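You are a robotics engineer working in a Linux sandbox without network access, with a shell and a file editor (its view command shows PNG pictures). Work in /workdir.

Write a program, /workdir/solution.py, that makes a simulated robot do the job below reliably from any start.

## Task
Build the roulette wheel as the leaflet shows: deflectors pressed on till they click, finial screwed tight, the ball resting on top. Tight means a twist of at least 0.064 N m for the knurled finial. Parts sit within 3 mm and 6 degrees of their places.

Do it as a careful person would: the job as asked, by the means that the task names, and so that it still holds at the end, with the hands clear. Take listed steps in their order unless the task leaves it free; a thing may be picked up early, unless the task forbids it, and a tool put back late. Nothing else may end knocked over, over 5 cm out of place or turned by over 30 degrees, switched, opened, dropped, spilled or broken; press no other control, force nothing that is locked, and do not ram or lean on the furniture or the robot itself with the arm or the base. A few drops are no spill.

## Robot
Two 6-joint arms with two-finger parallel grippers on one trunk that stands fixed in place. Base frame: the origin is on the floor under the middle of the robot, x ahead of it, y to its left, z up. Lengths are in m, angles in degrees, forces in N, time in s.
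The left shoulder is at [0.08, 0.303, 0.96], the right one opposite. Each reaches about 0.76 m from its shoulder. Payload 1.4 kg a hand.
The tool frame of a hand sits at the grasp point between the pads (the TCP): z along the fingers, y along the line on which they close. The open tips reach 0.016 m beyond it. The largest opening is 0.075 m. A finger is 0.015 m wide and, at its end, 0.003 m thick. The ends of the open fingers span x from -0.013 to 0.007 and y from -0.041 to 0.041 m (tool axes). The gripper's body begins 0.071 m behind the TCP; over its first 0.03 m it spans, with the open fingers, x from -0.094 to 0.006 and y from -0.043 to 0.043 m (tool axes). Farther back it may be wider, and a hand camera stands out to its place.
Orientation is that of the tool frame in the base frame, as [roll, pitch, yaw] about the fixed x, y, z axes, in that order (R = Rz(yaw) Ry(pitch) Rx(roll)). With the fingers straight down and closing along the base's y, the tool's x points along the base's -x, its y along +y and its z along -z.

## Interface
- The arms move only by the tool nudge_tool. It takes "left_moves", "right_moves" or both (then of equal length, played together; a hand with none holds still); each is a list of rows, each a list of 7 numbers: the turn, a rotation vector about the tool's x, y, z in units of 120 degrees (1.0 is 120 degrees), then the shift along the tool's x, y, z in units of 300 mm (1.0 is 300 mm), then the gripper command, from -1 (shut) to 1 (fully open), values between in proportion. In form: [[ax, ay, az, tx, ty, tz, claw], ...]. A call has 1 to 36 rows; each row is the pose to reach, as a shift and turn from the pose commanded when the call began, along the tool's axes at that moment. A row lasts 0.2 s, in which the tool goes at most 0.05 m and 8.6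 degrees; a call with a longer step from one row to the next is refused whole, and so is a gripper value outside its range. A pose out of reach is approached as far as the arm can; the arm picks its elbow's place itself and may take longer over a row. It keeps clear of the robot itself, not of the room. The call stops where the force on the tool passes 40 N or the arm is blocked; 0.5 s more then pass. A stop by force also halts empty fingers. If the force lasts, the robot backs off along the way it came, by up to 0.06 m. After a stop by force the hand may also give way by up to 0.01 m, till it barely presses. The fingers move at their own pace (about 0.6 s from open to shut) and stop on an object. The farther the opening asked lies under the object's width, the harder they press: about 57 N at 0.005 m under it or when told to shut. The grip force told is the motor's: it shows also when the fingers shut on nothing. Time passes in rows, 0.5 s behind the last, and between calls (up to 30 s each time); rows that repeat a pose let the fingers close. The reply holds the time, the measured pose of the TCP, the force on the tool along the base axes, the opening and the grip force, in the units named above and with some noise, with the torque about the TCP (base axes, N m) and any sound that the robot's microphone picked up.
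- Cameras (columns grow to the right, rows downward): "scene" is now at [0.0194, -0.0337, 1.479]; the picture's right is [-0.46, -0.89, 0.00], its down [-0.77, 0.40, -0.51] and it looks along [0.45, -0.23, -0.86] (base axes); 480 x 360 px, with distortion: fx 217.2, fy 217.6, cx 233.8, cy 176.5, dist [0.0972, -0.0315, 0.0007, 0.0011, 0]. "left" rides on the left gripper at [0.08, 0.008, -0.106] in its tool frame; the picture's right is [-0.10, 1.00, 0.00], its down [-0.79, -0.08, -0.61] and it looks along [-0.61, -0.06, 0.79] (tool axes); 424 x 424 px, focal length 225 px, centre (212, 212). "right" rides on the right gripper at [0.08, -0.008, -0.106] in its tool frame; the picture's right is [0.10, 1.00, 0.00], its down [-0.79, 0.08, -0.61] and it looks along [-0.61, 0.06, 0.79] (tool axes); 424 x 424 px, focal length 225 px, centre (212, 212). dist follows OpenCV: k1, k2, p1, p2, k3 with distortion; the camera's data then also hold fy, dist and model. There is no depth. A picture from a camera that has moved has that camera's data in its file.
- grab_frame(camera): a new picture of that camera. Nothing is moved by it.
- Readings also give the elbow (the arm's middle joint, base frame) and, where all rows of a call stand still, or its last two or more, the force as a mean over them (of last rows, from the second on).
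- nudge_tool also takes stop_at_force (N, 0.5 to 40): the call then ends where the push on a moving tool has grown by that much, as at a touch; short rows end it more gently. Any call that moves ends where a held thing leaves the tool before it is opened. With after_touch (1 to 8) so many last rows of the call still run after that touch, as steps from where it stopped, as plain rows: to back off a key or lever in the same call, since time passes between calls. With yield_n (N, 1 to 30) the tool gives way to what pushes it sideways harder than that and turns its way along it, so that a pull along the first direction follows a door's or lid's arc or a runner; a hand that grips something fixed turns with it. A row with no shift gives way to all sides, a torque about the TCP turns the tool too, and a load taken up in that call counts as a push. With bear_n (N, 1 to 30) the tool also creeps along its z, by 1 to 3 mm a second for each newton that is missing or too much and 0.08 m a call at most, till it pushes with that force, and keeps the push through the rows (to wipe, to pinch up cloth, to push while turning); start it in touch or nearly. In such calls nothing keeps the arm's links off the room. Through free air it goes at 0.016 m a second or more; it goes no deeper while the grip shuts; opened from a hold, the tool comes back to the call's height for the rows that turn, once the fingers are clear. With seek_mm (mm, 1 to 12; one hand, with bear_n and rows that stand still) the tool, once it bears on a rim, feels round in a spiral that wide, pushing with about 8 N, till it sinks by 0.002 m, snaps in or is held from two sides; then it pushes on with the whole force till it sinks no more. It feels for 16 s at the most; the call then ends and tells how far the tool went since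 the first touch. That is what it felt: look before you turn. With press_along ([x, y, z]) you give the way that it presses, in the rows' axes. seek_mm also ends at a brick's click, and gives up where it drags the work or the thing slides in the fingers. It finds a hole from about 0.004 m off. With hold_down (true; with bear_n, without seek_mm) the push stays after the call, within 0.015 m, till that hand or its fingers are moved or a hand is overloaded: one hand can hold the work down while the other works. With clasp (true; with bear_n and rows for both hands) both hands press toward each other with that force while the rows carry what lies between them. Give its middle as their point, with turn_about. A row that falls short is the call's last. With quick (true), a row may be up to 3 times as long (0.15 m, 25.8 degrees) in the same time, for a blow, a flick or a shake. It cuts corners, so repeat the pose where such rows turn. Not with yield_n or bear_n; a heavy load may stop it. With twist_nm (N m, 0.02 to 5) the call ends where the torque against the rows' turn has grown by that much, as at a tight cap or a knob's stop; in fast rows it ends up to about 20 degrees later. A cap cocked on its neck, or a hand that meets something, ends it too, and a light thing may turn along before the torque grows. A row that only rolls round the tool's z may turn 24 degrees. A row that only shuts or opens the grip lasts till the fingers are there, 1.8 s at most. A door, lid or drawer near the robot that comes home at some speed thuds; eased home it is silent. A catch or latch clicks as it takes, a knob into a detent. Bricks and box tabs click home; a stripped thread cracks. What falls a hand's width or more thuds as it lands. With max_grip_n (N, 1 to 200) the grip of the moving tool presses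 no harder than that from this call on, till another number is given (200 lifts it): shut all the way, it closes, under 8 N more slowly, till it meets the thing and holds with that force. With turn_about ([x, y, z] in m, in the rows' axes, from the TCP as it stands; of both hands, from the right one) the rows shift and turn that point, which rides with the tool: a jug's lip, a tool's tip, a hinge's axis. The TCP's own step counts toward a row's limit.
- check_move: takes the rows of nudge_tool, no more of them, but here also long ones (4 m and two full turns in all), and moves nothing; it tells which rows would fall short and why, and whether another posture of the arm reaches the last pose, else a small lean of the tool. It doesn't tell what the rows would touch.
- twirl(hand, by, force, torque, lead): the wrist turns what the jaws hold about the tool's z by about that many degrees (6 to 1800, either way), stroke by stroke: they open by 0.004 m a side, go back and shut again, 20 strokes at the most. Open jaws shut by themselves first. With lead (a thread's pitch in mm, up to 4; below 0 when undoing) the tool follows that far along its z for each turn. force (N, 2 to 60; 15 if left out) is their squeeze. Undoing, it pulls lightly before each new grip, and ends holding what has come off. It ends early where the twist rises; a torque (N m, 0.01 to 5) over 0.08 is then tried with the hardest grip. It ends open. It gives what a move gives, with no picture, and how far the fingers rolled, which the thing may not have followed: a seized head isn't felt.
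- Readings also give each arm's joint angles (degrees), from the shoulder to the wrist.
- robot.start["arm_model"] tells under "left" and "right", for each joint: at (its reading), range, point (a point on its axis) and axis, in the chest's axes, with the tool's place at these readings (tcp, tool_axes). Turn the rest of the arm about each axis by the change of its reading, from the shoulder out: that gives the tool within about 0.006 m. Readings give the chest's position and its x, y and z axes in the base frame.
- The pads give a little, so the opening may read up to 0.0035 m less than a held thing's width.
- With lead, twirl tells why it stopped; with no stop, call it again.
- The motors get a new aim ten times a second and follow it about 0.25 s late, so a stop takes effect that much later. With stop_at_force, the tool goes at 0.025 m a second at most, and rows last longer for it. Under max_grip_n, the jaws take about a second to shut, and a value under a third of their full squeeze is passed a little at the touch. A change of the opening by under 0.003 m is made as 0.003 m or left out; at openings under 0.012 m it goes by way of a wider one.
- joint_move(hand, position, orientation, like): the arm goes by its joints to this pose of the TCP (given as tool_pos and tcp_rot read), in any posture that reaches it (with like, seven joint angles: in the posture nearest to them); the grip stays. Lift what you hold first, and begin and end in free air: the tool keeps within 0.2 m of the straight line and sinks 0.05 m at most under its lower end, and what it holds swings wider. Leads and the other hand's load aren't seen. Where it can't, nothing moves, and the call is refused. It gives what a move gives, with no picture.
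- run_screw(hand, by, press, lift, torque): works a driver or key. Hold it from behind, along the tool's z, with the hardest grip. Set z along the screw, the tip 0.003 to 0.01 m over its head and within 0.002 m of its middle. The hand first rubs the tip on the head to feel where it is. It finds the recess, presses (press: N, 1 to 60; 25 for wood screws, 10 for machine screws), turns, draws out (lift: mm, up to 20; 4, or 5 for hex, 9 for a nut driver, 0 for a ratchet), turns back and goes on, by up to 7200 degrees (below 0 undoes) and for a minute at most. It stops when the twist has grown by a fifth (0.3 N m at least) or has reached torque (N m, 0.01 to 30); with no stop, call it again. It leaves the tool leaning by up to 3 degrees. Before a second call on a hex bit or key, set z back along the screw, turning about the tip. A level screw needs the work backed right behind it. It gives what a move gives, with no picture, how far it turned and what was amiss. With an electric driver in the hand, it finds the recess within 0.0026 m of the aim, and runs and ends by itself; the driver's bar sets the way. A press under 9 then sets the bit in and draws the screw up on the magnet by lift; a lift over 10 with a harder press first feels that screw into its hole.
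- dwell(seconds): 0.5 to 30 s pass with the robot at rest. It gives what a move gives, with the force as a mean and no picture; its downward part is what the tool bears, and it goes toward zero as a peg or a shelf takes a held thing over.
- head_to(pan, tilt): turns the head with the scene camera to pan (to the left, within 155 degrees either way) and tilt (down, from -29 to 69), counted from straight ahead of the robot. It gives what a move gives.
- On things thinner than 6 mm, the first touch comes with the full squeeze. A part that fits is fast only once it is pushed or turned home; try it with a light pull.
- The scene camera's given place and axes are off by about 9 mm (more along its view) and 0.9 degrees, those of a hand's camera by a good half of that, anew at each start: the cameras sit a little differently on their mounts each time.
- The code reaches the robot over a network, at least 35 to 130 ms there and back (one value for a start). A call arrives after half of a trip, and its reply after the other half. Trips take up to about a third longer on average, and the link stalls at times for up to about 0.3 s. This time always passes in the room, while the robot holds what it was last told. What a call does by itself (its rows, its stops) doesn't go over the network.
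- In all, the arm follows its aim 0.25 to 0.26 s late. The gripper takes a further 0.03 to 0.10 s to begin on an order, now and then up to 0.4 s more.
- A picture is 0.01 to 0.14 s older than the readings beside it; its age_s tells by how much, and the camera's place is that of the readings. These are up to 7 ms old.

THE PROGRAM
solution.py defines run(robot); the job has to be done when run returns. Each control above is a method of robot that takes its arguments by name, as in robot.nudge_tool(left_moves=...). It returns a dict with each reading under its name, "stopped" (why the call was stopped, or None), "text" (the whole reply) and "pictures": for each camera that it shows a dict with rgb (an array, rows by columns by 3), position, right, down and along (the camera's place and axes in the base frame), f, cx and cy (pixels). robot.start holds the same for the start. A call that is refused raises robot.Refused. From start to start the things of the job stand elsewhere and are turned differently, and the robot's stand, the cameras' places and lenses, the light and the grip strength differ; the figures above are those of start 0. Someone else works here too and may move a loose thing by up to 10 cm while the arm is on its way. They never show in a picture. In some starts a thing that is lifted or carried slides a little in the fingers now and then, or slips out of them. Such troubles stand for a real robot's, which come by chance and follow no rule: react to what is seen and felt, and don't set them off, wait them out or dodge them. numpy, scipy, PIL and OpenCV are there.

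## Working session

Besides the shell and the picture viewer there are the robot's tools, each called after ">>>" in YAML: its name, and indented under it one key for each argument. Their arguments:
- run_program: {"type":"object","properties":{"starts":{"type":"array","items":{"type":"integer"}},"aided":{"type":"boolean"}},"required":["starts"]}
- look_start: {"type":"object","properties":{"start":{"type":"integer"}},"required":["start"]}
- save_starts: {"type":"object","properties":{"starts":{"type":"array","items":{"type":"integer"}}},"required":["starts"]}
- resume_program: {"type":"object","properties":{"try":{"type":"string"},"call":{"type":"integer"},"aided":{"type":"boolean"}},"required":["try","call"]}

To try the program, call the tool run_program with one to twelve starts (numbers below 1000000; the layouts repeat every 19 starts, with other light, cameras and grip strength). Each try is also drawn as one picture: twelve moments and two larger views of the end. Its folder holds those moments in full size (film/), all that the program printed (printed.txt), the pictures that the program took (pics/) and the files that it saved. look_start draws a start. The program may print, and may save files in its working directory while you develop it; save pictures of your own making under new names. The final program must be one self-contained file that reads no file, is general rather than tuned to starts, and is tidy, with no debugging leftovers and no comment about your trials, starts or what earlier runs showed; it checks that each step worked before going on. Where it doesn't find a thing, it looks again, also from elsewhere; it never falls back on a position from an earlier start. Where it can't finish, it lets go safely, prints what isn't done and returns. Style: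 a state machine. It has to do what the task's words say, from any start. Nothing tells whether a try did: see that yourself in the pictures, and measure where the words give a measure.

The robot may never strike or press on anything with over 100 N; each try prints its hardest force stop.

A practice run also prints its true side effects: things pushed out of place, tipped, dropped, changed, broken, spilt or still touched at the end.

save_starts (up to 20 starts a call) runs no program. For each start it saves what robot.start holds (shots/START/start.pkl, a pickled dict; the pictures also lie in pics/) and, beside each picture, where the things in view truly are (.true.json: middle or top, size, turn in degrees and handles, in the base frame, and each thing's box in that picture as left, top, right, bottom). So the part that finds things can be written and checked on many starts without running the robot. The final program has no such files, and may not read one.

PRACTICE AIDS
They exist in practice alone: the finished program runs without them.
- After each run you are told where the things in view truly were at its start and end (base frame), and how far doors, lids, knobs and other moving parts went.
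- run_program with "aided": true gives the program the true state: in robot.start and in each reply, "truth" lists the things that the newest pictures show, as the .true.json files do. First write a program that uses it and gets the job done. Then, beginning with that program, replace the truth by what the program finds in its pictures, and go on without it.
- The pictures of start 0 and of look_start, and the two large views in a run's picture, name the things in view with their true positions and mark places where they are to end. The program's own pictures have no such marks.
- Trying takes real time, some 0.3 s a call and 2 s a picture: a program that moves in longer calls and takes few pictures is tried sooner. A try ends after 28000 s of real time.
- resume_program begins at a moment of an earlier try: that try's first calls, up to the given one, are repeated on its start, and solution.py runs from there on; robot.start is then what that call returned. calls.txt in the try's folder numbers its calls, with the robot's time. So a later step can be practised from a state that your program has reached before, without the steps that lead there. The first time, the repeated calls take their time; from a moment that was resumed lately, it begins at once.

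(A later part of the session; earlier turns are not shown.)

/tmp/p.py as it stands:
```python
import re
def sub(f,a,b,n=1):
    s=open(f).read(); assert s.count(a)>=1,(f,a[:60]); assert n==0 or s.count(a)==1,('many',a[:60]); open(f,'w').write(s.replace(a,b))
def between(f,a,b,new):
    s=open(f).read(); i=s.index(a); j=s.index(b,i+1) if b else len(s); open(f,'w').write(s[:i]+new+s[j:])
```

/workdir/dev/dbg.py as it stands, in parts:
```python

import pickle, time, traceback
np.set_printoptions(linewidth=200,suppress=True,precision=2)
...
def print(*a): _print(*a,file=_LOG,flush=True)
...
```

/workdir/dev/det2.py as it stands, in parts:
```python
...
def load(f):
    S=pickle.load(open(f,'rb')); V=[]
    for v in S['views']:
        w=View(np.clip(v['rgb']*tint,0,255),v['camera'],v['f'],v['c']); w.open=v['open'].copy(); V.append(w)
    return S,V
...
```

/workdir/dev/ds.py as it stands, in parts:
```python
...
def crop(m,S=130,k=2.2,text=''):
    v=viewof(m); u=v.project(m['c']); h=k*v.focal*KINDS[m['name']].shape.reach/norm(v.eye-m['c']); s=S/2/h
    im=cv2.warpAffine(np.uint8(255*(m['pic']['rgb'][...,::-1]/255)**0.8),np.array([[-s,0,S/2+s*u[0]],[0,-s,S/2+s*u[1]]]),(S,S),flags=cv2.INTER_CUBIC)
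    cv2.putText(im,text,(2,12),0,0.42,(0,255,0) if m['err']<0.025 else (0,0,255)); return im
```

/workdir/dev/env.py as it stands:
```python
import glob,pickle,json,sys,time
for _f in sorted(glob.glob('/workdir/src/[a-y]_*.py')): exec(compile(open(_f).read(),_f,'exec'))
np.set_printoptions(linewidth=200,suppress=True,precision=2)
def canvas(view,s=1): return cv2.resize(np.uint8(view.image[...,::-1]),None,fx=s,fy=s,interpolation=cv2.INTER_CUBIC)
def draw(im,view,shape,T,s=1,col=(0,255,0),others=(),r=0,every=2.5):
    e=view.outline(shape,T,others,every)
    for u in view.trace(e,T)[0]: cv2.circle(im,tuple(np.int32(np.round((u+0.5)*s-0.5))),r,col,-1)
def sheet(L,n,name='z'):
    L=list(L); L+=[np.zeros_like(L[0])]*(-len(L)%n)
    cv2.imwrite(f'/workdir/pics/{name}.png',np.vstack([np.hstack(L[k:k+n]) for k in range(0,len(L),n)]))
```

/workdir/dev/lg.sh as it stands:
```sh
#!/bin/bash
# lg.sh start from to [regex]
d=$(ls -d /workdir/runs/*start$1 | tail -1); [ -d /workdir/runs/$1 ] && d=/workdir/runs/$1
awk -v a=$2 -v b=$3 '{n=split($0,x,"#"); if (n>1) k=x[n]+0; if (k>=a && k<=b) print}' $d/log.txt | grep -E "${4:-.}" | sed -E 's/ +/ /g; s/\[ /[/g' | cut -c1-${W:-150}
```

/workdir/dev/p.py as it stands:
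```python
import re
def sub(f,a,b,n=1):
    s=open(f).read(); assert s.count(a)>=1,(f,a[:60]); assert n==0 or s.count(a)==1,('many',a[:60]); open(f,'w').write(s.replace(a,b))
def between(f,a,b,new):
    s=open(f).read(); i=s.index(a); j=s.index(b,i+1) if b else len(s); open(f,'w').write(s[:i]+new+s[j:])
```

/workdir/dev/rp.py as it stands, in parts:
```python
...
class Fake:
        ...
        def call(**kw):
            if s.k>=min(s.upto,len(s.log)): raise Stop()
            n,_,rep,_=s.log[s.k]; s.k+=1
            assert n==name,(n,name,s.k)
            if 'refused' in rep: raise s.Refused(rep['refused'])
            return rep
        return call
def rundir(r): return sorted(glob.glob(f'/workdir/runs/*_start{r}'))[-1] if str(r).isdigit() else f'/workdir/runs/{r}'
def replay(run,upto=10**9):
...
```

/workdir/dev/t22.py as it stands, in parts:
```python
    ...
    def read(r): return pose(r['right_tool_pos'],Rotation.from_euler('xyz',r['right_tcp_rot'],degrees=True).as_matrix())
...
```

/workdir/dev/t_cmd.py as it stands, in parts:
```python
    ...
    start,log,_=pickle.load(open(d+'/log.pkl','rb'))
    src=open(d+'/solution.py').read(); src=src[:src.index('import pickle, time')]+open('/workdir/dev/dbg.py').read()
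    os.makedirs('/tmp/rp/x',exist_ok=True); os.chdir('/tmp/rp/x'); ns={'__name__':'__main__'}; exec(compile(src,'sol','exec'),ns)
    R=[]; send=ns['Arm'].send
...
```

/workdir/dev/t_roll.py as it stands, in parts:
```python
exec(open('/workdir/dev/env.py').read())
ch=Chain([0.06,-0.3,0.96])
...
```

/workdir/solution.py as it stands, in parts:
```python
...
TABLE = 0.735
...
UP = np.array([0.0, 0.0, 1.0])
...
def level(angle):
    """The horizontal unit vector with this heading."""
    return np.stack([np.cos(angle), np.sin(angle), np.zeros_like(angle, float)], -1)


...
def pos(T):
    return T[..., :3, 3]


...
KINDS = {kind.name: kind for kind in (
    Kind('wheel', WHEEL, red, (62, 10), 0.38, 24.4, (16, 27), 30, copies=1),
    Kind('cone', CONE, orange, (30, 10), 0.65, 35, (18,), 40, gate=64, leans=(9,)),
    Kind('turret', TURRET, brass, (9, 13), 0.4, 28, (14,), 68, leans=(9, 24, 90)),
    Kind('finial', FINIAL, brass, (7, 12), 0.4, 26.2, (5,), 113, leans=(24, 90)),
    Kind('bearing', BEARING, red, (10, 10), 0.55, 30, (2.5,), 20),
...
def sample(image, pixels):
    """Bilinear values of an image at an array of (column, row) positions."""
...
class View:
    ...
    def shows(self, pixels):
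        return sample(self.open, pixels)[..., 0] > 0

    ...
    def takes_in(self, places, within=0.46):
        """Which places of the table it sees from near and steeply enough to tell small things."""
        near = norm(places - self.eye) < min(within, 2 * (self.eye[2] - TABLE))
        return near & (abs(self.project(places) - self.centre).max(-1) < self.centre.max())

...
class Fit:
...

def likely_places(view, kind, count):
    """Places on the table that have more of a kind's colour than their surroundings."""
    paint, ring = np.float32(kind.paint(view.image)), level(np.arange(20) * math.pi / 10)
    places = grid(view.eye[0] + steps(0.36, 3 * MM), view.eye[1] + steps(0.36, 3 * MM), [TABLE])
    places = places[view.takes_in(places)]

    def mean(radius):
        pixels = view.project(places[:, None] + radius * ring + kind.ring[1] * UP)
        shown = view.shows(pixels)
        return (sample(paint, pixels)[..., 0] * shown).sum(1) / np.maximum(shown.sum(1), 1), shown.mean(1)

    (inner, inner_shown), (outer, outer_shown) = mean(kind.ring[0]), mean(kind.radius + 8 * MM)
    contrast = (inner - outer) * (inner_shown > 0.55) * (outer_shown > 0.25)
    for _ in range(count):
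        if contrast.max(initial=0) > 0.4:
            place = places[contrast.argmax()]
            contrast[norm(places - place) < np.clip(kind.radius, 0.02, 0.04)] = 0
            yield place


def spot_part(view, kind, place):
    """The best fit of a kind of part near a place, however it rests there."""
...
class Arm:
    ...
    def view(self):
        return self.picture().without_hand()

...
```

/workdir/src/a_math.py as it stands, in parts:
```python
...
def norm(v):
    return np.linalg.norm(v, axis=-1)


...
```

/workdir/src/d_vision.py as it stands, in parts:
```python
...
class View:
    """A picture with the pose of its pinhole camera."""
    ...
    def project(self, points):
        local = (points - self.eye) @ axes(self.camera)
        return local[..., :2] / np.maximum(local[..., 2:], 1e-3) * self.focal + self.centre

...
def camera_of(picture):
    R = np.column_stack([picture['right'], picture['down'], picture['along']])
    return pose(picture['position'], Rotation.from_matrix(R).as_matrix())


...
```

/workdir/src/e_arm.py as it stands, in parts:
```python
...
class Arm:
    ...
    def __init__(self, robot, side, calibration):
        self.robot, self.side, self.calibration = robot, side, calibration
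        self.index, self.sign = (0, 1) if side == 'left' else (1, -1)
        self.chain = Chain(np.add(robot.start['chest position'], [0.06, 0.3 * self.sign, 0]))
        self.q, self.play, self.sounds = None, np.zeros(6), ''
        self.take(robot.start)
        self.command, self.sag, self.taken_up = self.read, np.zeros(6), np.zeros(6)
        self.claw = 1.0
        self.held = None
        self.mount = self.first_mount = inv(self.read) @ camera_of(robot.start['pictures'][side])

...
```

>>> run_program:
  starts: [70,71,72,73,74,75,76,78,82,83]
  aided: true

```text
start 70: the program ran to its end; ended at 1851 s after 956 calls; force stops 0; side effects: none; picture: runs/061_start70/film.png
truly, at the start (base frame, m): roulette bowl middle [0.554, -0.002, 0.797], turned -45.0 degrees; white spacer middle [0.663, -0.283, 0.741], turned 37.0 degrees; ball bearing middle [0.678, -0.218, 0.74], turned 46.0 degrees; numbered wheel middle [0.772, -0.138, 0.752], turned -45.0 degrees; wooden cone middle [0.339, 0.088, 0.749], turned -36.0 degrees; brass turret middle [0.283, 0.238, 0.747], turned -116.0 degrees; cross handle middle [0.452, 0.195, 0.74], turned 24.0 degrees; red collar middle [0.418, 0.337, 0.738], turned 91.0 degrees; knurled finial middle [0.516, 0.244, 0.747], turned -133.0 degrees; diamond deflector middle [0.478, 0.359, 0.74], turned 92.0 degrees; diamond deflector middle [0.351, 0.257, 0.74], turned 126.0 degrees; diamond deflector middle [0.393, 0.275, 0.74], turned 142.0 degrees; diamond deflector middle [0.308, 0.29, 0.74], turned 68.0 degrees; roulette leaflet middle [0.743, 0.238, 0.868], turned -36.0 degrees
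truly, at the end (base frame, m): roulette bowl middle [0.554, -0.002, 0.797], turned -45.0 degrees; numbered wheel middle [0.553, -0.002, 0.782], turned -44.0 degrees; wooden cone middle [0.554, -0.002, 0.789], turned -83.0 degrees; brass turret middle [0.554, -0.002, 0.816], turned -179.0 degrees; cross handle middle [0.554, -0.002, 0.834], turned -46.0 degrees; red collar middle [0.554, -0.002, 0.843], turned 33.0 degrees; roulette ball middle [0.554, -0.002, 0.878], turned -37.0 degrees; knurled finial middle [0.554, -0.002, 0.86], turned -158.0 degrees; diamond deflector middle [0.627, 0.071, 0.79], turned 135.0 degrees; diamond deflector middle [0.627, -0.076, 0.79], turned -45.0 degrees
left [] cpu 152

start 71: the program ran to its end; ended at 1104 s after 664 calls; force stops 0; side effects: none; picture: runs/061_start71/film.png
truly, at the start (base frame, m): roulette bowl middle [0.429, -0.33, 0.797], turned -89.0 degrees; white spacer middle [0.321, -0.518, 0.741], turned -84.0 degrees; ball bearing middle [0.32, -0.571, 0.74], turned 11.0 degrees; numbered wheel middle [0.447, -0.64, 0.752], turned -86.0 degrees; wooden cone middle [0.323, -0.11, 0.749], turned -94.0 degrees; brass turret middle [0.424, -0.037, 0.747], turned 173.0 degrees; cross handle middle [0.481, -0.123, 0.74], turned -85.0 degrees; red collar middle [0.619, -0.002, 0.738], turned -117.0 degrees; roulette ball middle [0.389, -0.507, 0.753], turned -84.0 degrees; knurled finial middle [0.59, -0.119, 0.747], turned 151.0 degrees; diamond deflector middle [0.534, 0.012, 0.74], turned -28.0 degrees; diamond deflector middle [0.408, -0.116, 0.74], turned -78.0 degrees; diamond deflector middle [0.391, 0.066, 0.74], turned -87.0 degrees; diamond deflector middle [0.432, 0.038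, 0.74], turned -79.0 degrees; ball stand middle [0.389, -0.507, 0.741], turned -84.0 degrees; roulette leaflet middle [0.739, -0.343, 0.868], turned -90.0 degrees
truly, at the end (base frame, m): roulette bowl middle [0.429, -0.33, 0.797], turned -89.0 degrees; numbered wheel middle [0.429, -0.329, 0.782], turned -89.0 degrees; wooden cone middle [0.429, -0.33, 0.789], turned -174.0 degrees; brass turret middle [0.429, -0.33, 0.816], turned 123.0 degrees; cross handle middle [0.429, -0.329, 0.834], turned -89.0 degrees; red collar middle [0.429, -0.33, 0.843], turned -165.0 degrees; roulette ball middle [0.429, -0.33, 0.878], turned -63.0 degrees; knurled finial middle [0.429, -0.33, 0.86], turned 126.0 degrees; diamond deflector middle [0.533, -0.327, 0.79], turned -89.0 degrees; diamond deflector middle [0.431, -0.434, 0.79], turned 91.0 degrees; diamond deflector middle [0.325, -0.332, 0.79], turned 92.0 degrees; diamond deflector middle [0.427, -0.226, 0.79], turned -89.0 degrees; ball stand middle [0.389, -0.507, 0.741], turned -84.0 degrees
left [] cpu 134

start 72: the program ran to its end; ended at 1347 s after 788 calls; force stops 0; side effects: none; picture: runs/061_start72/film.png
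truly, at the start (base frame, m): roulette bowl middle [0.375, -0.38, 0.797], turned -90.0 degrees; white spacer middle [0.338, -0.559, 0.741], turned -76.0 degrees; ball bearing middle [0.298, -0.679, 0.74], turned -31.0 degrees; numbered wheel middle [0.444, -0.718, 0.752], turned -169.0 degrees; wooden cone middle [0.325, -0.126, 0.749], turned -59.0 degrees; brass turret middle [0.523, -0.015, 0.747], turned 5.0 degrees; cross handle middle [0.514, -0.181, 0.74], turned -100.0 degrees; red collar middle [0.407, 0.037, 0.738], turned 24.0 degrees; roulette ball middle [0.295, -0.596, 0.753], turned -97.0 degrees; knurled finial middle [0.551, -0.179, 0.748], turned -53.0 degrees; diamond deflector middle [0.575, -0.087, 0.74], turned 179.0 degrees; diamond deflector middle [0.44, -0.081, 0.74], turned 49.0 degrees; diamond deflector middle [0.352, 0.048, 0.74], turned -29.0 degrees; diamond deflector middle [0.599, -0.192, 0.74], turned 121.0 degrees; ball stand middle [0.295, -0.596, 0.741], turned -97.0 degrees; brown chip carrier middle [0.506, 0.67, 0.87], turned -60.0 degrees
truly, at the end (base frame, m): roulette bowl middle [0.375, -0.38, 0.797], turned -90.0 degrees; numbered wheel middle [0.374, -0.38, 0.782], turned -90.0 degrees; wooden cone middle [0.374, -0.379, 0.789], turned -170.0 degrees; brass turret middle [0.374, -0.38, 0.816], turned 44.0 degrees; cross handle middle [0.375, -0.38, 0.834], turned -180.0 degrees; red collar middle [0.374, -0.38, 0.843], turned -75.0 degrees; roulette ball middle [0.375, -0.38, 0.878], turned -99.0 degrees; knurled finial middle [0.375, -0.38, 0.86], turned 163.0 degrees; diamond deflector middle [0.479, -0.38, 0.79], turned 91.0 degrees; diamond deflector middle [0.375, -0.484, 0.79], turned -89.0 degrees;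 diamond deflector middle [0.374, -0.276, 0.79], turned -91.0 degrees; diamond deflector middle [0.271, -0.38, 0.79], turned -89.0 degrees; ball stand middle [0.295, -0.596, 0.741], turned -97.0 degrees
left [] cpu 182

start 73: the program ran to its end; ended at 1052 s after 670 calls; force stops 0; side effects: none; picture: runs/061_start73/film.png
truly, at the start (base frame, m): roulette bowl middle [0.425, -0.33, 0.797], turned -90.0 degrees; white spacer middle [0.404, -0.559, 0.741], turned -102.0 degrees; ball bearing middle [0.307, -0.555, 0.74], turned 15.0 degrees; numbered wheel middle [0.523, -0.651, 0.752], turned -177.0 degrees; wooden cone middle [0.354, -0.079, 0.749], turned 74.0 degrees; brass turret middle [0.517, -0.058, 0.747], turned -99.0 degrees; cross handle middle [0.5, -0.132, 0.74], turned 1.0 degrees; red collar middle [0.597, 0.054, 0.738], turned 17.0 degrees; roulette ball middle [0.358, -0.542, 0.753], turned -88.0 degrees; knurled finial middle [0.402, 0.087, 0.747], turned 21.0 degrees; diamond deflector middle [0.606, -0.123, 0.74], turned -157.0 degrees; diamond deflector middle [0.484, -0.001, 0.74], turned -90.0 degrees; diamond deflector middle [0.576, -0.077, 0.74], turned -151.0 degrees; diamond deflector middle [0.483, 0.035, 0.74], turned 179.0 degrees; ball stand middle [0.358, -0.542, 0.741], turned -88.0 degrees
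truly, at the end (base frame, m): roulette bowl middle [0.425, -0.33, 0.797], turned -90.0 degrees; numbered wheel middle [0.425, -0.33, 0.782], turned -90.0 degrees; wooden cone middle [0.425, -0.33, 0.789], turned 24.0 degrees; brass turret middle [0.425, -0.33, 0.816], turned 130.0 degrees; cross handle middle [0.424, -0.33, 0.834], turned 0.0 degrees; red collar middle [0.425, -0.33, 0.843], turned -33.0 degrees; knurled finial middle [0.425, -0.33, 0.86], turned 71.0 degrees; diamond deflector middle [0.321, -0.33, 0.79], turned 90.0 degrees; diamond deflector middle [0.425, -0.434, 0.79], turned 90.0 degrees; diamond deflector middle [0.425, -0.226, 0.79], turned -89.0 degrees; diamond deflector middle [0.529, -0.33, 0.79], turned -91.0 degrees; ball stand middle [0.359, -0.542, 0.741], turned -88.0 degrees
left [] cpu 147

start 74: the program ran to its end; ended at 1042 s after 527 calls; force stops 0; side effects: none; picture: runs/061_start74/film.png
truly, at the start (base frame, m): roulette bowl middle [0.475, -0.33, 0.797], turned -90.0 degrees; ball bearing middle [0.348, -0.518, 0.74], turned -33.0 degrees; numbered wheel middle [0.588, -0.67, 0.752], turned -43.0 degrees; wooden cone middle [0.581, -0.073, 0.758], turned -162.0 degrees; brass turret middle [0.38, -0.074, 0.747], turned -2.0 degrees; cross handle middle [0.554, -0.106, 0.741], turned -104.0 degrees; red collar middle [0.554, 0.029, 0.738], turned 55.0 degrees; roulette ball middle [0.421, -0.549, 0.753], turned -83.0 degrees; knurled finial middle [0.408, 0.003, 0.747], turned -118.0 degrees; diamond deflector middle [0.481, 0.035, 0.74], turned 83.0 degrees; diamond deflector middle [0.656, -0.066, 0.74], turned 4.0 degrees; diamond deflector middle [0.542, 0.112, 0.74], turned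 -130.0 degrees; diamond deflector middle [0.475, -0.056, 0.74], turned -163.0 degrees; ball stand middle [0.421, -0.549, 0.741], turned -83.0 degrees; price card middle [0.628, 0.675, 0.96], turned -62.0 degrees
truly, at the end (base frame, m): roulette bowl middle [0.55, -0.279, 0.797], turned -89.0 degrees; ball bearing middle [0.348, -0.518, 0.74], turned -33.0 degrees; numbered wheel middle [0.588, -0.67, 0.752], turned -43.0 degrees; wooden cone middle [0.522, -0.503, 0.749], turned 124.0 degrees; brass turret middle [0.38, -0.074, 0.747], turned -2.0 degrees; cross handle middle [0.554, -0.106, 0.74], turned -103.0 degrees; roulette ball middle [0.421, -0.549, 0.753], turned -83.0 degrees; knurled finial middle [0.408, 0.003, 0.747], turned -118.0 degrees; diamond deflector middle [0.553, -0.383, 0.79], turned -88.0 degrees; ball stand middle [0.421, -0.549, 0.741], turned -83.0 degrees
left ['spacer', 'bearing', 'wheel', 'cone', 'turret', 'cross', 'collar', 'finial', 'ball'] cpu 164

start 75: the program ran to its end; ended at 1139 s after 665 calls; force stops 0; side effects: none; picture: runs/061_start75/film.png
truly, at the start (base frame, m): roulette bowl middle [0.375, -0.33, 0.797], turned -90.0 degrees; white spacer middle [0.322, -0.601, 0.741], turned -87.0 degrees; ball bearing middle [0.319, -0.655, 0.74], turned -78.0 degrees; numbered wheel middle [0.473, -0.578, 0.752], turned -93.0 degrees; wooden cone middle [0.346, -0.107, 0.755], turned 157.0 degrees; brass turret middle [0.51, -0.148, 0.747], turned -115.0 degrees; cross handle middle [0.42, -0.125, 0.741], turned -78.0 degrees; roulette ball middle [0.283, -0.505, 0.753], turned -88.0 degrees; knurled finial middle [0.387, 0.08, 0.747], turned -13.0 degrees; diamond deflector middle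 [0.5, 0.038, 0.74], turned -80.0 degrees; diamond deflector middle [0.602, 0.035, 0.74], turned 12.0 degrees; diamond deflector middle [0.357, 0.003, 0.74], turned -42.0 degrees; ball stand middle [0.283, -0.505, 0.741], turned -88.0 degrees; price card middle [0.528, 0.675, 0.96], turned -62.0 degrees; brown chip carrier middle [0.506, 0.72, 0.87], turned -60.0 degrees; price card middle [0.672, 0.595, 0.837], turned -60.0 degrees
truly, at the end (base frame, m): roulette bowl middle [0.375, -0.33, 0.797], turned -90.0 degrees; numbered wheel middle [0.375, -0.33, 0.782], turned -90.0 degrees; wooden cone middle [0.375, -0.33, 0.789], turned 57.0 degrees; brass turret middle [0.375, -0.33, 0.816], turned -165.0 degrees; cross handle middle [0.375, -0.33, 0.834], turned -90.0 degrees; red collar middle [0.375, -0.33, 0.843], turned -140.0 degrees; roulette ball middle [0.375, -0.33, 0.878], turned -141.0 degrees; knurled finial middle [0.375, -0.33, 0.86], turned -171.0 degrees; diamond deflector middle [0.479, -0.33, 0.79], turned 90.0 degrees; diamond deflector middle [0.271, -0.33, 0.79], turned -90.0 degrees; diamond deflector middle [0.375, -0.434, 0.79], turned -91.0 degrees; ball stand middle [0.283, -0.504, 0.741], turned -88.0 degrees; price card middle [0.528, 0.675, 0.96], turned -62.0 degrees
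left [] cpu 154

start 76: the program ran to its end; ended at 1123 s after 673 calls; force stops 0; side effects: none; picture: runs/061_start76/film.png
truly, at the start (base frame, m): roulette bowl middle [0.434, -0.383, 0.797], turned -90.0 degrees; white spacer middle [0.35, -0.636, 0.741], turned 166.0 degrees; ball bearing middle [0.315, -0.682, 0.74], turned -172.0 degrees; numbered wheel middle [0.505, -0.65, 0.752], turned -94.0 degrees; wooden cone middle [0.319, -0.162, 0.749], turned -94.0 degrees; brass turret middle [0.41, -0.05, 0.747], turned 104.0 degrees; cross handle middle [0.44, -0.15, 0.74], turned 177.0 degrees; red collar middle [0.562, -0.026, 0.738], turned -53.0 degrees; roulette ball middle [0.35, -0.57, 0.753], turned -119.0 degrees; knurled finial middle [0.581, -0.119, 0.747], turned -111.0 degrees; diamond deflector middle [0.468, -0.038, 0.74], turned 63.0 degrees; diamond deflector middle [0.649, -0.068, 0.74], turned 177.0 degrees; diamond deflector middle [0.504, 0.044, 0.74], turned 151.0 degrees; diamond deflector middle [0.583, -0.184, 0.74], turned -116.0 degrees; ball stand middle [0.35, -0.57, 0.741], turned -119.0 degrees; price card middle [0.578, 0.625, 0.96], turned -62.0 degrees
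truly, at the end (base frame, m): roulette bowl middle [0.434, -0.383, 0.797], turned -90.0 degrees; numbered wheel middle [0.434, -0.383, 0.782], turned -89.0 degrees; wooden cone middle [0.434, -0.382, 0.789], turned -172.0 degrees; brass turret middle [0.434, -0.383, 0.816], turned 48.0 degrees; cross handle middle [0.433, -0.383, 0.834], turned -180.0 degrees; red collar middle [0.434, -0.383, 0.843], turned -102.0 degrees; roulette ball middle [0.434, -0.383, 0.878], turned -76.0 degrees; knurled finial middle [0.434, -0.383, 0.86], turned -151.0 degrees; diamond deflector middle [0.434, -0.487, 0.79], turned -90.0 degrees; diamond deflector middle [0.538, -0.382, 0.79], turned -90.0 degrees; diamond deflector middle [0.33, -0.384, 0.79], turned -88.0 degrees; diamond deflector middle [0.433, -0.279, 0.79], turned -90.0 degrees; ball stand middle [0.348, -0.57, 0.741], turned -119.0 degrees
left [] cpu 134

start 78: the program ran to its end; ended at 1807 s after 981 calls; force stops 0; side effects: none; picture: runs/061_start78/film.png
truly, at the start (base frame, m): roulette bowl middle [0.535, 0.003, 0.797], turned -45.0 degrees; white spacer middle [0.704, -0.256, 0.741], turned 141.0 degrees; ball bearing middle [0.602, -0.245, 0.74], turned 100.0 degrees; numbered wheel middle [0.789, -0.128, 0.752], turned -52.0 degrees; wooden cone middle [0.316, 0.107, 0.749], turned -19.0 degrees; brass turret middle [0.508, 0.237, 0.747], turned -134.0 degrees; cross handle middle [0.447, 0.208, 0.74], turned -48.0 degrees; red collar middle [0.393, 0.105, 0.738], turned -134.0 degrees; roulette ball middle [0.672, -0.193, 0.753], turned -46.0 degrees; knurled finial middle [0.272, 0.349, 0.747], turned -32.0 degrees; diamond deflector middle [0.389, 0.294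, 0.74], turned 169.0 degrees; diamond deflector middle [0.406, 0.15, 0.74], turned 99.0 degrees; diamond deflector middle [0.286, 0.235, 0.74], turned -167.0 degrees; diamond deflector middle [0.353, 0.249, 0.74], turned 111.0 degrees; roulette leaflet middle [0.679, 0.302, 0.868], turned -47.0 degrees
truly, at the end (base frame, m): roulette bowl middle [0.534, 0.002, 0.797], turned -45.0 degrees; numbered wheel middle [0.534, 0.002, 0.782], turned -44.0 degrees; wooden cone middle [0.535, 0.002, 0.789], turned -65.0 degrees; brass turret middle [0.534, 0.003, 0.816], turned -159.0 degrees; cross handle middle [0.535, 0.003, 0.834], turned -45.0 degrees; red collar middle [0.534, 0.002, 0.843], turned -115.0 degrees; roulette ball middle [0.534, 0.002, 0.878], turned -28.0 degrees; knurled finial middle [0.534, 0.002, 0.86], turned -146.0 degrees; diamond deflector middle [0.461, 0.076, 0.79], turned 134.0 degrees; diamond deflector middle [0.608, -0.071, 0.79], turned 136.0 degrees; diamond deflector middle [0.608, 0.076, 0.79], turned 135.0 degrees
left [] cpu 172

start 82: the program ran to its end; ended at 871 s after 418 calls; force stops 0; side effects: none; picture: runs/061_start82/film.png
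truly, at the start (base frame, m): roulette bowl middle [0.498, 0.032, 0.797], turned -45.0 degrees; white spacer middle [0.548, -0.156, 0.741], turned -107.0 degrees; ball bearing middle [0.607, -0.227, 0.74], turned 77.0 degrees; numbered wheel middle [0.738, -0.073, 0.752], turned -43.0 degrees; wooden cone middle [0.317, 0.171, 0.749], turned 38.0 degrees; brass turret middle [0.245, 0.106, 0.747], turned 91.0 degrees; cross handle middle [0.441, 0.263, 0.74], turned -38.0 degrees; red collar middle [0.39, 0.316, 0.738], turned 74.0 degrees; knurled finial middle [0.452, 0.38, 0.747], turned 109.0 degrees; diamond deflector middle [0.312, 0.377, 0.74], turned 73.0 degrees; diamond deflector middle [0.542, 0.225, 0.74], turned 100.0 degrees; diamond deflector middle [0.238, 0.391, 0.74], turned 163.0 degrees; diamond deflector middle [0.27, 0.288, 0.74], turned -15.0 degrees
truly, at the end (base frame, m): roulette bowl middle [0.498, 0.032, 0.797], turned -45.0 degrees; white spacer middle [0.548, -0.156, 0.741], turned -107.0 degrees; ball bearing middle [0.607, -0.227, 0.74], turned 77.0 degrees; numbered wheel middle [0.738, -0.073, 0.752], turned -43.0 degrees; wooden cone middle [0.317, 0.171, 0.749], turned 38.0 degrees; brass turret middle [0.245, 0.106, 0.747], turned 91.0 degrees; cross handle middle [0.441, 0.263, 0.74], turned -38.0 degrees; knurled finial middle [0.452, 0.38, 0.747], turned 109.0 degrees; diamond deflector middle [0.425, 0.106, 0.79], turned 136.0 degrees; diamond deflector middle [0.572, 0.106, 0.79], turned 135.0 degrees
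left ['deflector', 'spacer', 'bearing', 'wheel', 'cone', 'turret', 'cross', 'collar', 'finial', 'ball'] cpu 126

start 83: the program ran to its end; ended at 2116 s after 1357 calls; force stops 0; side effects: none; picture: runs/061_start83/film.png
truly, at the start (base frame, m): roulette bowl middle [0.554, 0.011, 0.797], turned -48.0 degrees; white spacer middle [0.586, -0.201, 0.741], turned 129.0 degrees; ball bearing middle [0.623, -0.265, 0.74], turned -68.0 degrees; numbered wheel middle [0.762, -0.201, 0.752], turned 44.0 degrees; wooden cone middle [0.345, 0.119, 0.749], turned -50.0 degrees; brass turret middle [0.316, 0.285, 0.747], turned 176.0 degrees; cross handle middle [0.422, 0.381, 0.74], turned -166.0 degrees; red collar middle [0.436, 0.214, 0.738], turned -38.0 degrees; knurled finial middle [0.377, 0.226, 0.747], turned -60.0 degrees; diamond deflector middle [0.464, 0.265, 0.74], turned 52.0 degrees; diamond deflector middle [0.407, 0.263, 0.74], turned 94.0 degrees; diamond deflector middle [0.482, 0.193, 0.74], turned 155.0 degrees; diamond deflector middle [0.439, 0.153, 0.74], turned 161.0 degrees
truly, at the end (base frame, m): roulette bowl middle [0.595, -0.013, 0.797], turned -47.0 degrees; numbered wheel middle [0.595, -0.013, 0.782], turned -46.0 degrees; wooden cone middle [0.596, -0.013, 0.789], turned -79.0 degrees; brass turret middle [0.595, -0.013, 0.816], turned 119.0 degrees; cross handle middle [0.595, -0.014, 0.834], turned 132.0 degrees; red collar middle [0.595, -0.014, 0.843], turned -57.0 degrees; knurled finial middle [0.595, -0.013, 0.86], turned -95.0 degrees; diamond deflector middle [0.519, -0.084, 0.79], turned 132.0 degrees
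left [] cpu 151
```

```bash
cd /workdir; python3 dev/sm.py 061
```

```text
061_start70 FIND#4 SURV#14 defl/l13x1 <PICK: the deflector does not show under the hand> <The deflector is not where it seemed to be.> SEAR#130 defl/l29x1 (defl/l1) defl/l41 < the arm was blocked 220>x1 defl/r45 < the arm was blocked 264>x1 spac/r33x1 bear/r33x1 (cone/r5) whee/r53 <FIT: the wheel sticks on the spindle>x1 cone/r33x3 turr/r33x1 cros/l33x1 coll/l33x1 fini/l33!!!x5 ball/r33 <The wheel is built.>
061_start71 FIND#4 SURV#14 defl/r1x2 defl/r5x1 defl/r5x1 defl/r-11x1 spac/r5x1 bear/r5x1 whee/r1x1 cone/r1x1 turr/r1x1 cros/r1x1 (coll/r37) coll/r1x1 fini/r21!!!x1 ball/r1 <The wheel is built.>
061_start72 FIND#4 SURV#14 (fini/r105) SEAR#93 (fini/r53) SEAR#122 defl/r1x1 defl/r1x1 defl/r17x1 defl/r-7x1 spac/r1x1 bear/r1x1 <The wheel is not where it seemed to be.> SEAR#371 (whee/r33) whee/r1x1 cone/r1x3 turr/r1x1 cros/r1x1 coll/r1x1 fini/r1! <FIT: something is in the way of the right hand>x1 <VERIFY: the finial is not at its seat> fini/r1!! ball/r1 <The wheel is built.>
061_start73 FIND#4 SURV#14 <The deflector is not where it seemed to be.> SEAR#64 defl/r13x1 defl/r21x1 defl/r25x1 (defl/r37) defl/r1x1 spac/r5x1 bear/r5x1 whee/r25x1 cone/r1x1 turr/r1x1 cros/r1x1 (coll/r41) coll/r1x1 fini/r1!!!x1 ball/r1 <The wheel is built.>
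061_start74 FIND#4 <FIND_BOWL: the right camera did not see the bowl where it was> FIND#15 SURV#26 (cone/r33) SEAR#112 <PICK: the spacer does not show under the hand> <The spacer is not where it seemed to be.> SEAR#135 defl/r1x1 defl/r21x1 (defl/l21) defl/r-3x1 (defl/r41) defl/r49x1 SEAR#336 SURV#336 SEAR#403 SURV#403 SEAR#460 SURV#460 SEAR#526 <Not done: spacer, bearing, wheel, cone, turret, cross, collar, finial, ball>
061_start75 FIND#4 SURV#14 (cone/r1) SEAR#83 defl/r1x1 defl/r9x1 defl/r-7x2 (defl/r41) defl/r1x1 spac/r1x1 bear/r1x1 whee/r5x1 <VERIFY: the wheel is not at its seat> whee/r5 cone/r1x1 turr/r1x1 cros/r1x1 coll/r1x1 fini/r1!!!x2 ball/r1 <The wheel is built.>
061_start76 FIND#4 SURV#14 defl/r9x1 defl/r17x1 (defl/l13) defl/r1x1 (defl/r41) defl/r1x1 spac/r5x1 bear/r5x1 whee/r25x1 cone/r1x1 turr/r1x1 cros/r1x1 coll/r25x1 fini/r21!!!x1 ball/r1 <The wheel is built.>
061_start78 FIND#4 SURV#14 defl/l13x1 defl/l25x1 defl/l37x1 (defl/l-7) defl/r37x1 spac/r37x1 bear/r29x1 (cone/r5) (cone/r5) whee/r57x1 cone/r29x2 turr/l29x1 cros/l29x1 coll/l29x1 fini/l33!!!x1 ball/r33 <FIT: something is in the way of the right hand> ball/r33 <FIT: something is in the way of the right hand> (ball/r33) ball/r33 <The wheel is built.>
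061_start82 FIND#4 SURV#14 <The deflector is not where it seemed to be.> SEAR#91 <No close look at a possible deflector: the left arm was stopped: out of reach> defl/l13x1 (defl/l-11) defl/l17x1 (defl/l9) defl/l29x1 SEAR#247 SURV#247 SEAR#306 SURV#306 SEAR#367 SURV#367 SEAR#417 <Not done: deflector, spacer, bearing, wheel, cone, turret, cross, collar, finial, ball>
061_start83 FIND#4 <FIND_BOWL: the left camera did not see the bowl where it was> FIND#15 SURV#26 defl/l25x1 defl/l37x1 (defl/l1) defl/l53 < the arm was blocked 246>x5 (defl/l5) defl/r53 < the arm was blocked 321> < the arm was blocked 323>x2 spac/r37x4 bear/r37x1 <VERIFY: the bearing is not at its seat> bear/l41 <VERIFY: the bearing is not at its seat> bear/r37 <VERIFY: the bearing is not at its seat> bear/l45 whee/r53 <FIT: the wheel sticks on the spindle>x1 <VERIFY: the wheel is not at its seat> whee/r49 cone/r37x5 turr/r41x1 < the held thing left the tool 821> <PICK: the cross slipped out of the fingers> SEAR#822 (cros/l1) cros/r37x5 coll/r37x1 fini/r41!!x5 ball/r41 <The wheel is built.>
```

```bash
cd /workdir; W=130 dev/lg.sh 74 26 140 'try|found|close|carry|scan|spacer|STATE S' | head -90; grep -o "white spacer middle [^;]*" runs/0*_start{17,36,55}/printed.txt 2>/dev/null | head; python3 - <<'E'
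import pickle
s,log,_=pickle.load(open('/workdir/runs/061_start74/log.pkl','rb'))
last=None
for i,(n,kw,r,_) in enumerate(log):
    if n=='grab_frame':
        for t in r.get('truth',[]):
            if 'spacer' in t['name']: print(i+1,kw['camera'],t['centre'],t['tilt'],end='; ')
E
```

```text
STATE SURVEY 13 45.20 cpu 4 #26
scan right [0.42 -0.5 0.74] 996 #28
scan right [0.42 -0.06 0.74] 725 #30
scan right [0.3 -0.24 0.74] 560 #32
scan right [0.66 -0.06 0.74] 497 #34
scan right [0.24 -0.5 0.74] 393 #37
scan right [0.58 -0.72 0.74] 335 #39
scan right [0.52 0.18 0.74] 285 #41
scan left [0.68 0.16 0.74] 221 #52
scan right [0.6 -0.46 0.74] 198 #55
scan left [0.22 0.06 0.74] 127 #58
scan right [0.3 -0.68 0.74] 74 #61
scan right [0.18 -0.38 0.74] 53 #63
scan right [0.66 -0.42 0.74] 47 #65
scan right [0.6 -0.14 0.74] 46 #67
scan right [0.66 -0.18 0.74] 42 #69
try wheel [0.58 -0.68 0.75] 0.09 [True, True] #69
found wheel [0.58 -0.68 0.75] 0.09 #69
try cone [0.58 -0.08 0.76] 10.73 [True, True] #69
close 1.17 #71
found cone [0.58 -0.08 0.76] 10.51 #71
try turret [0.38 -0.08 0.75] 0.00 [True] #71
close 1.34 #73
found turret [0.38 -0.08 0.75] 0.02 #73
try finial [0.41 -0. 0.75] 0.02 [True, True] #73
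found finial [0.41 -0. 0.75] 0.02 #73
try bearing [0.34 -0.52 0.74] 0.01 [True, False] #73
close 1.11 #77
found bearing [0.34 -0.52 0.74] 0.00 #77
try collar [0.55 0.02 0.74] 0.01 [True, True, True] #77
found collar [0.55 0.02 0.74] 0.01 #77
try ball [0.41 -0.55 0.75] 0.00 [True, True, False] #77
found ball [0.41 -0.55 0.75] 0.00 #77
see spacer 1.08 34 0.79 [0.69 -4.95 7.4 0.02 0.22 0.06] #32
see spacer 0.27 41 19.75 [0.9 -10.11 8.07 -0.04 -6.95 4.44] #58
try spacer [0.2 -0.08 0.75] 95.53 [False] #77
close 0.34 #79
see spacer 0.31 43 3.92 [0.72 1.63 -3.66 -0.04 -4.39 -0.8 ] #79
see spacer 0.82 26 0.10 [1. -2.26 -1.6 0.46 -0.98 -0.81] #63
see spacer 0.14 63 15.12 [-3.13 -7.19 -3.12 0.71 1.95 -2.62] #77
see spacer 0.31 18 11.54 [-9.46 10.99 4.6 -0.45 3.99 0.08] #28
see spacer 0.56 42 3.16 [2.72 -6.16 -0.96 -0.09 -1.12 0.4 ] #37
try spacer [0.31 -0.54 0.75] 111.56 [False, False, False] #79
close 0.85 #81
see spacer 0.90 54 0.48 [0.51 0.3 -3.02 0.07 -0.75 -0.01] #81
found spacer [0.32 -0.53 0.75] 79.36 #81
try deflector [0.47 -0.06 0.74] 0.03 [True, True, False] #81
found deflector [0.47 -0.06 0.74] 0.03 #81
try deflector [0.48 0.03 0.74] 0.01 [True, True, False] #81
found deflector [0.48 0.03 0.74] 0.01 #81
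try deflector [0.54 0.1 0.74] 0.01 [True, True] #81
found deflector [0.54 0.1 0.74] 0.01 #81
try deflector [0.65 -0.07 0.74] 0.01 [True, False, False] #81
close 0.46 #85
found deflector [0.65 -0.07 0.74] 0.01 #85
carry cone 2.71 right 33.00 table [0.44 -0.47 0.73] #85
carry cone 2.71 right 33.00 table [0.52 -0.51 0.73] #87
STATE SET_DOWN 13 255.60 cpu 77 #103
STATE SEARCH 13 271.80 cpu 78 #112
scan right [0.6 -0.06 0.74] 31 #115
scan right [0.44 -0.08 0.74] 10 #117
scan right [0.68 -0.16 0.74] 8 #119
try cross [0.55 -0.11 0.74] 0.01 [True] #119
close 0.67 #121
found cross [0.55 -0.11 0.74] 0.01 #121
carry spacer 4.40 right 53.00 table [0.52 -0.05 0.73] #121
see spacer 0.80 64 3.28 [1.1 -2.45 -6.69 -0.07 0.48 -0.07] #125
carry spacer 3.40 right 90.00 table [0.34 -0.47 0.75] #125
see spacer 0.22 62 13.19 [5.53 -2.28 -5.15 -0.07 -3.29 0.32] #128
PICK: the spacer does not show under the hand
carry spacer inf None None table None #129
see spacer 0.79 62 2.03 [0.72 -1.43 -5.54 0. 0.19 -0.05] #131
see spacer 0.75 65 17.88 [0.08 -1.68 -1.98 0.44 -5.38 -0.75] #133
see spacer 0.34 71 20.87 [4.59 2.64 3.51 0.08 0.26 -2.33] #135
The spacer is not where it seemed to be.
STATE SEARCH 13 326.10 cpu 96 #135
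scan right [0.29 -0.53 0.74] 39 #137
scan right [0.39 -0.55 0.74] 17 #139
see spacer 0.82 41 0.32 [-1.33 -2.62 4.44 0.03 -0.03 -0.11] #139
see spacer 0.12 47 1.58 [1.25 2.02 -4.11 -0.45 -1.82 1.31] #137
see spacer -0.01 47 11.12 [7.22 -1.87 -2.96 0.14 0.04 2.31] #139
see spacer 0.16 41 4.20 [0.77 -5. 1.23 -0.19 -0.1 -0.39] #137
see spacer 0.51 46 1.77 [-2.96 -3.63 8.62 1.19 -0.1 2.19] #137
see spacer 0.13 42 5.53 [4.28 0.34 -5.34 -0.3 -0.18 -1.57] #139
77 right [0.647, -0.392, 0.741] 0; 389 right [0.647, -0.392, 0.741] 0; 401 right [0.647, -0.392, 0.741] 0; 403 right [0.647, -0.392, 0.741] 0; 422 right [0.647, -0.392, 0.741] 0; 514 right [0.647, -0.392, 0.741] 0; 522 right [0.647, -0.392, 0.741] 0; 
```

```bash
cd /workdir; cat > dev/crop.py <<'E'
"""crop.py run name call... : crops round the true box of a thing"""
exec(open('/workdir/dev/env.py').read())
r=sys.argv[1]; d=sorted(glob.glob(f'/workdir/runs/*_start{r}'))[-1] if r.isdigit() else f'/workdir/runs/{r}'
start,log,marks=pickle.load(open(d+'/log.pkl','rb')); L=[]; near=eval(sys.argv[3]) if sys.argv[3]!='-' else None; h=int(sys.argv[4])
calls=[int(a) for a in sys.argv[5:]] or range(1,len(log)+1)
for n in calls:
    if log[n-1][0]!='grab_frame': continue
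    rep=log[n-1][2]; p=list(rep['pictures'].values())[0]
    for t in rep.get('truth',[]):
        if sys.argv[2] in t['name'] and (near is None or norm(np.subtract(t['centre'][:2],near))<0.015) and len(L)<15:
            b=[v for k,v in t.items() if 'box' in k][0]; b=list(b.values())[0] if isinstance(b,dict) else b; c=np.array([b[0]+b[2],b[1]+b[3]])/2; s=150/h
            im=cv2.warpAffine(np.ascontiguousarray(p['rgb'][...,::-1]),np.array([[s,0,150-s*c[0]],[0,s,150-s*c[1]]]),(300,300),flags=cv2.INTER_CUBIC)
            cv2.putText(im,f'{n} d={norm(np.subtract(p["position"],t["centre"])):.2f}',(3,15),0,0.5,(0,255,255)); L.append(im)
sheet(L,min(5,len(L)))
E
python3 dev/crop.py 74 spacer - 70 || python3 - <<'E'
import pickle
s,log,_=pickle.load(open('/workdir/runs/061_start74/log.pkl','rb'))
print(log[76][2]['truth'][:2])
E
```

```text
[{'name': 'roulette bowl', 'centre': [0.551, -0.279, 0.797], 'size': [0.278, 0.278, 0.124], 'yaw': -89.0, 'tilt': 0, 'foot_top_z': [0.735, 0.859]}, {'name': 'white spacer', 'centre': [0.647, -0.392, 0.741], 'size': [0.022, 0.022, 0.012], 'yaw': -70.0, 'tilt': 0, 'foot_top_z': [0.735, 0.747]}]Traceback (most recent call last):
  File "/workdir/dev/crop.py", line 11, in <module>
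    b=[v for k,v in t.items() if 'box' in k][0]; b=list(b.values())[0] if isinstance(b,dict) else b; c=np.array([b[0]+b[2],b[1]+b[3]])/2; s=150/h
      ~~~~~~~~~~~~~~~~~~~~~~~~~~~~~~~~~~~~~~^^^
IndexError: list index out of range
```

View /workdir/pics/z.png

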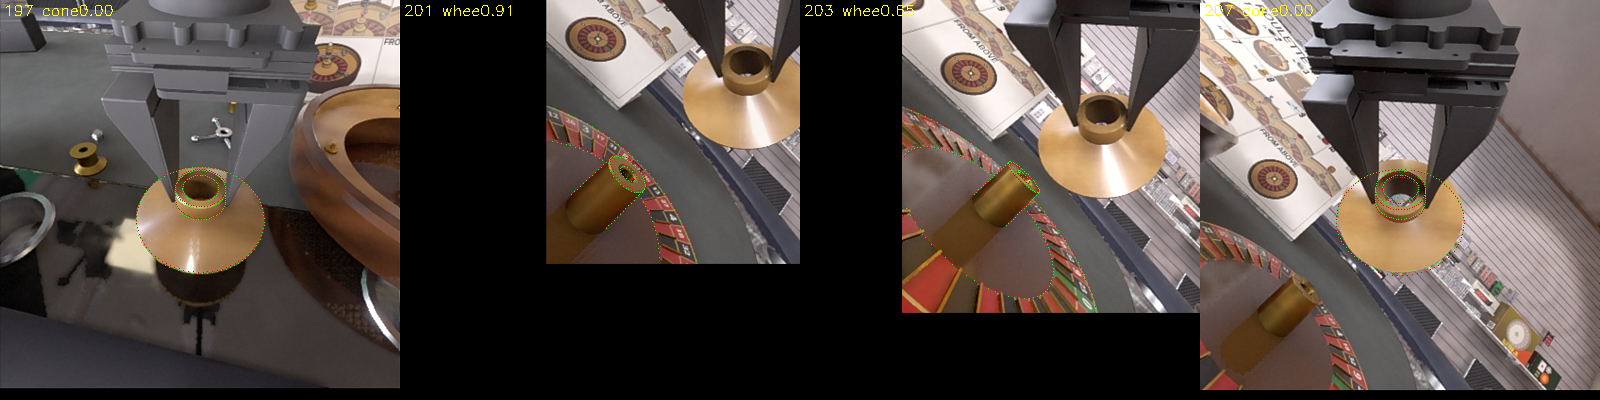

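```bash
cd /workdir; python3 - <<'E'
exec(open('dev/p.py').read())
sub('dev/crop.py',"b=[v for k,v in t.items() if 'box' in k][0]; b=list(b.values())[0] if isinstance(b,dict) else b; c=np.array([b[0]+b[2],b[1]+b[3]])/2; s=150/h",
"M=[m for m in marks if m[0]==n]; c=View(p['rgb'],M[-1][2] if M else camera_of(p),p['f'],(p['cx']-.5,p['cy']-.5)).project(np.array([t['centre']]))[0]; s=150/h")
E
python3 dev/crop.py 74 spacer - 70
```

```text
(no output)
```

View /workdir/pics/z.png

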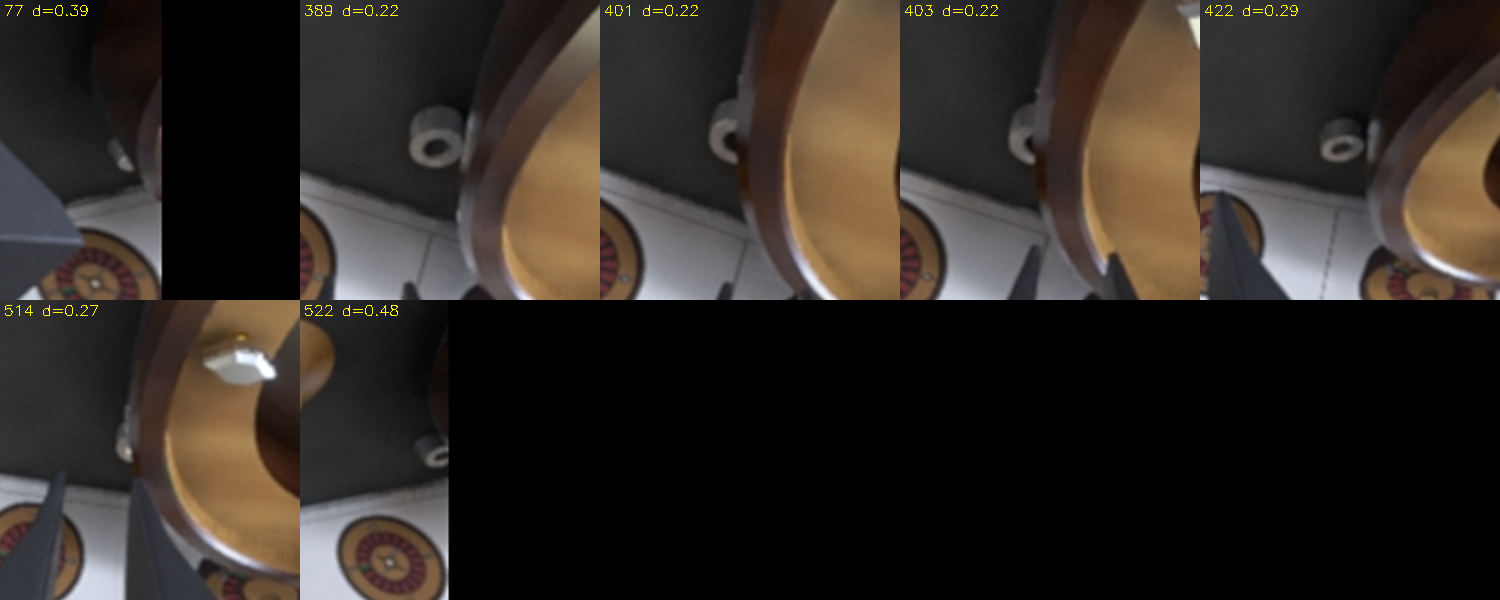

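```bash
cd /workdir; W=130 dev/lg.sh 74 336 527 'try|found|close|STATE S' | head -40; cat > dev/views.py <<'E'
"""views(run,upto): pickles every HandView as last used (image, camera, open mask)"""
import sys,pickle,os
sys.path.insert(0,'/workdir/dev'); import rp
def views(run,upto):
    d=rp.rundir(run); f=f'/tmp/views_{os.path.basename(d)}_{upto}.pkl'
    if not os.path.exists(f):
        start,log,_=pickle.load(open(d+'/log.pkl','rb'))
        src=open(d+'/solution.py').read(); src=src[:src.index('import pickle, time')]+open('/workdir/dev/dbg.py').read()
        os.makedirs('/tmp/rp/x',exist_ok=True); os.chdir('/tmp/rp/x'); ns={'__name__':'__main__'}; exec(compile(src,'sol','exec'),ns)
        R={}; lp=ns['likely_places']
        def hook(view,kind,count):
            R[view.call,kind.name]=(view.camera.copy(),view.open.copy()); return lp(view,kind,count)
        ns['likely_places']=hook
        try: ns['run'](rp.Fake(start,log,upto))
        except rp.Stop: pass
        pickle.dump(R,open(f,'wb')); os.chdir('/workdir')
    return pickle.load(open(f,'rb')),pickle.load(open(d+'/log.pkl','rb'))[1]
def view_of(V,log,call,name):
    p=list(log[call-1][2]['pictures'].values())[0]; v=View(p['rgb'],V[call,name][0],p['f'],(p['cx']-.5,p['cy']-.5)); v.open=V[call,name][1]; return v
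E
cat > /tmp/t1.py <<'E'
exec(open('/workdir/dev/env.py').read()); exec(open('/workdir/dev/views.py').read())
V,log=views('061_start74',470); kind=KINDS['spacer']
for call in (389,401,422):
    v=view_of(V,log,call,'spacer'); at=np.array([0.647,-0.392,TABLE]); print(call,[p for p in likely_places(v,kind,3)],v.takes_in(at[None]))
    f=spot_part(v,kind,at+[-0.003,-0.005,0]); print(f.score,f.count,pos(f.pose)*1e3)
    at=pos(f.pose); paint=np.float32(kind.paint(v.image)); ring=level(np.arange(20)*math.pi/10)
    for r in (kind.ring[0],kind.radius+0.008):
        px=v.project(at+r*ring+kind.ring[1]*UP); sh=v.shows(px); print('  ',r,sh.mean(),sample(paint,px)[sh].mean())
E
OMP_NUM_THREADS=1 timeout 570 python3 /tmp/t1.py
```

```text
STATE SEARCH 9 609.00 cpu 124 #336
STATE SURVEY 9 609.00 cpu 124 #336
try spacer [0.64 -0.4 0.74] 0.00 [] #399
close 0.52 #401
found spacer [0.64 -0.4 0.74] 0.01 #401
STATE SEARCH 9 758.00 cpu 141 #403
STATE SURVEY 9 758.00 cpu 141 #403
STATE SEARCH 9 875.80 cpu 152 #460
STATE SURVEY 9 875.80 cpu 152 #460
STATE SEARCH 9 1033.40 cpu 164 #526
389 [array([ 0.64, -0.4 ,  0.73])] [ True]
1.270022473000338 43 [ 642.71 -401.54  735.55]
   0.008 0.7 3.8493443
   0.019200000000000002 0.6 3.224969Traceback (most recent call last):
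  File "/tmp/t1.py", line 4, in <module>
    v=view_of(V,log,call,'spacer'); at=np.array([0.647,-0.392,TABLE]); print(call,[p for p in likely_places(v,kind,3)],v.takes_in(at[None]))
  File "<string>", line 19, in view_of
KeyError: (401, 'spacer')
```

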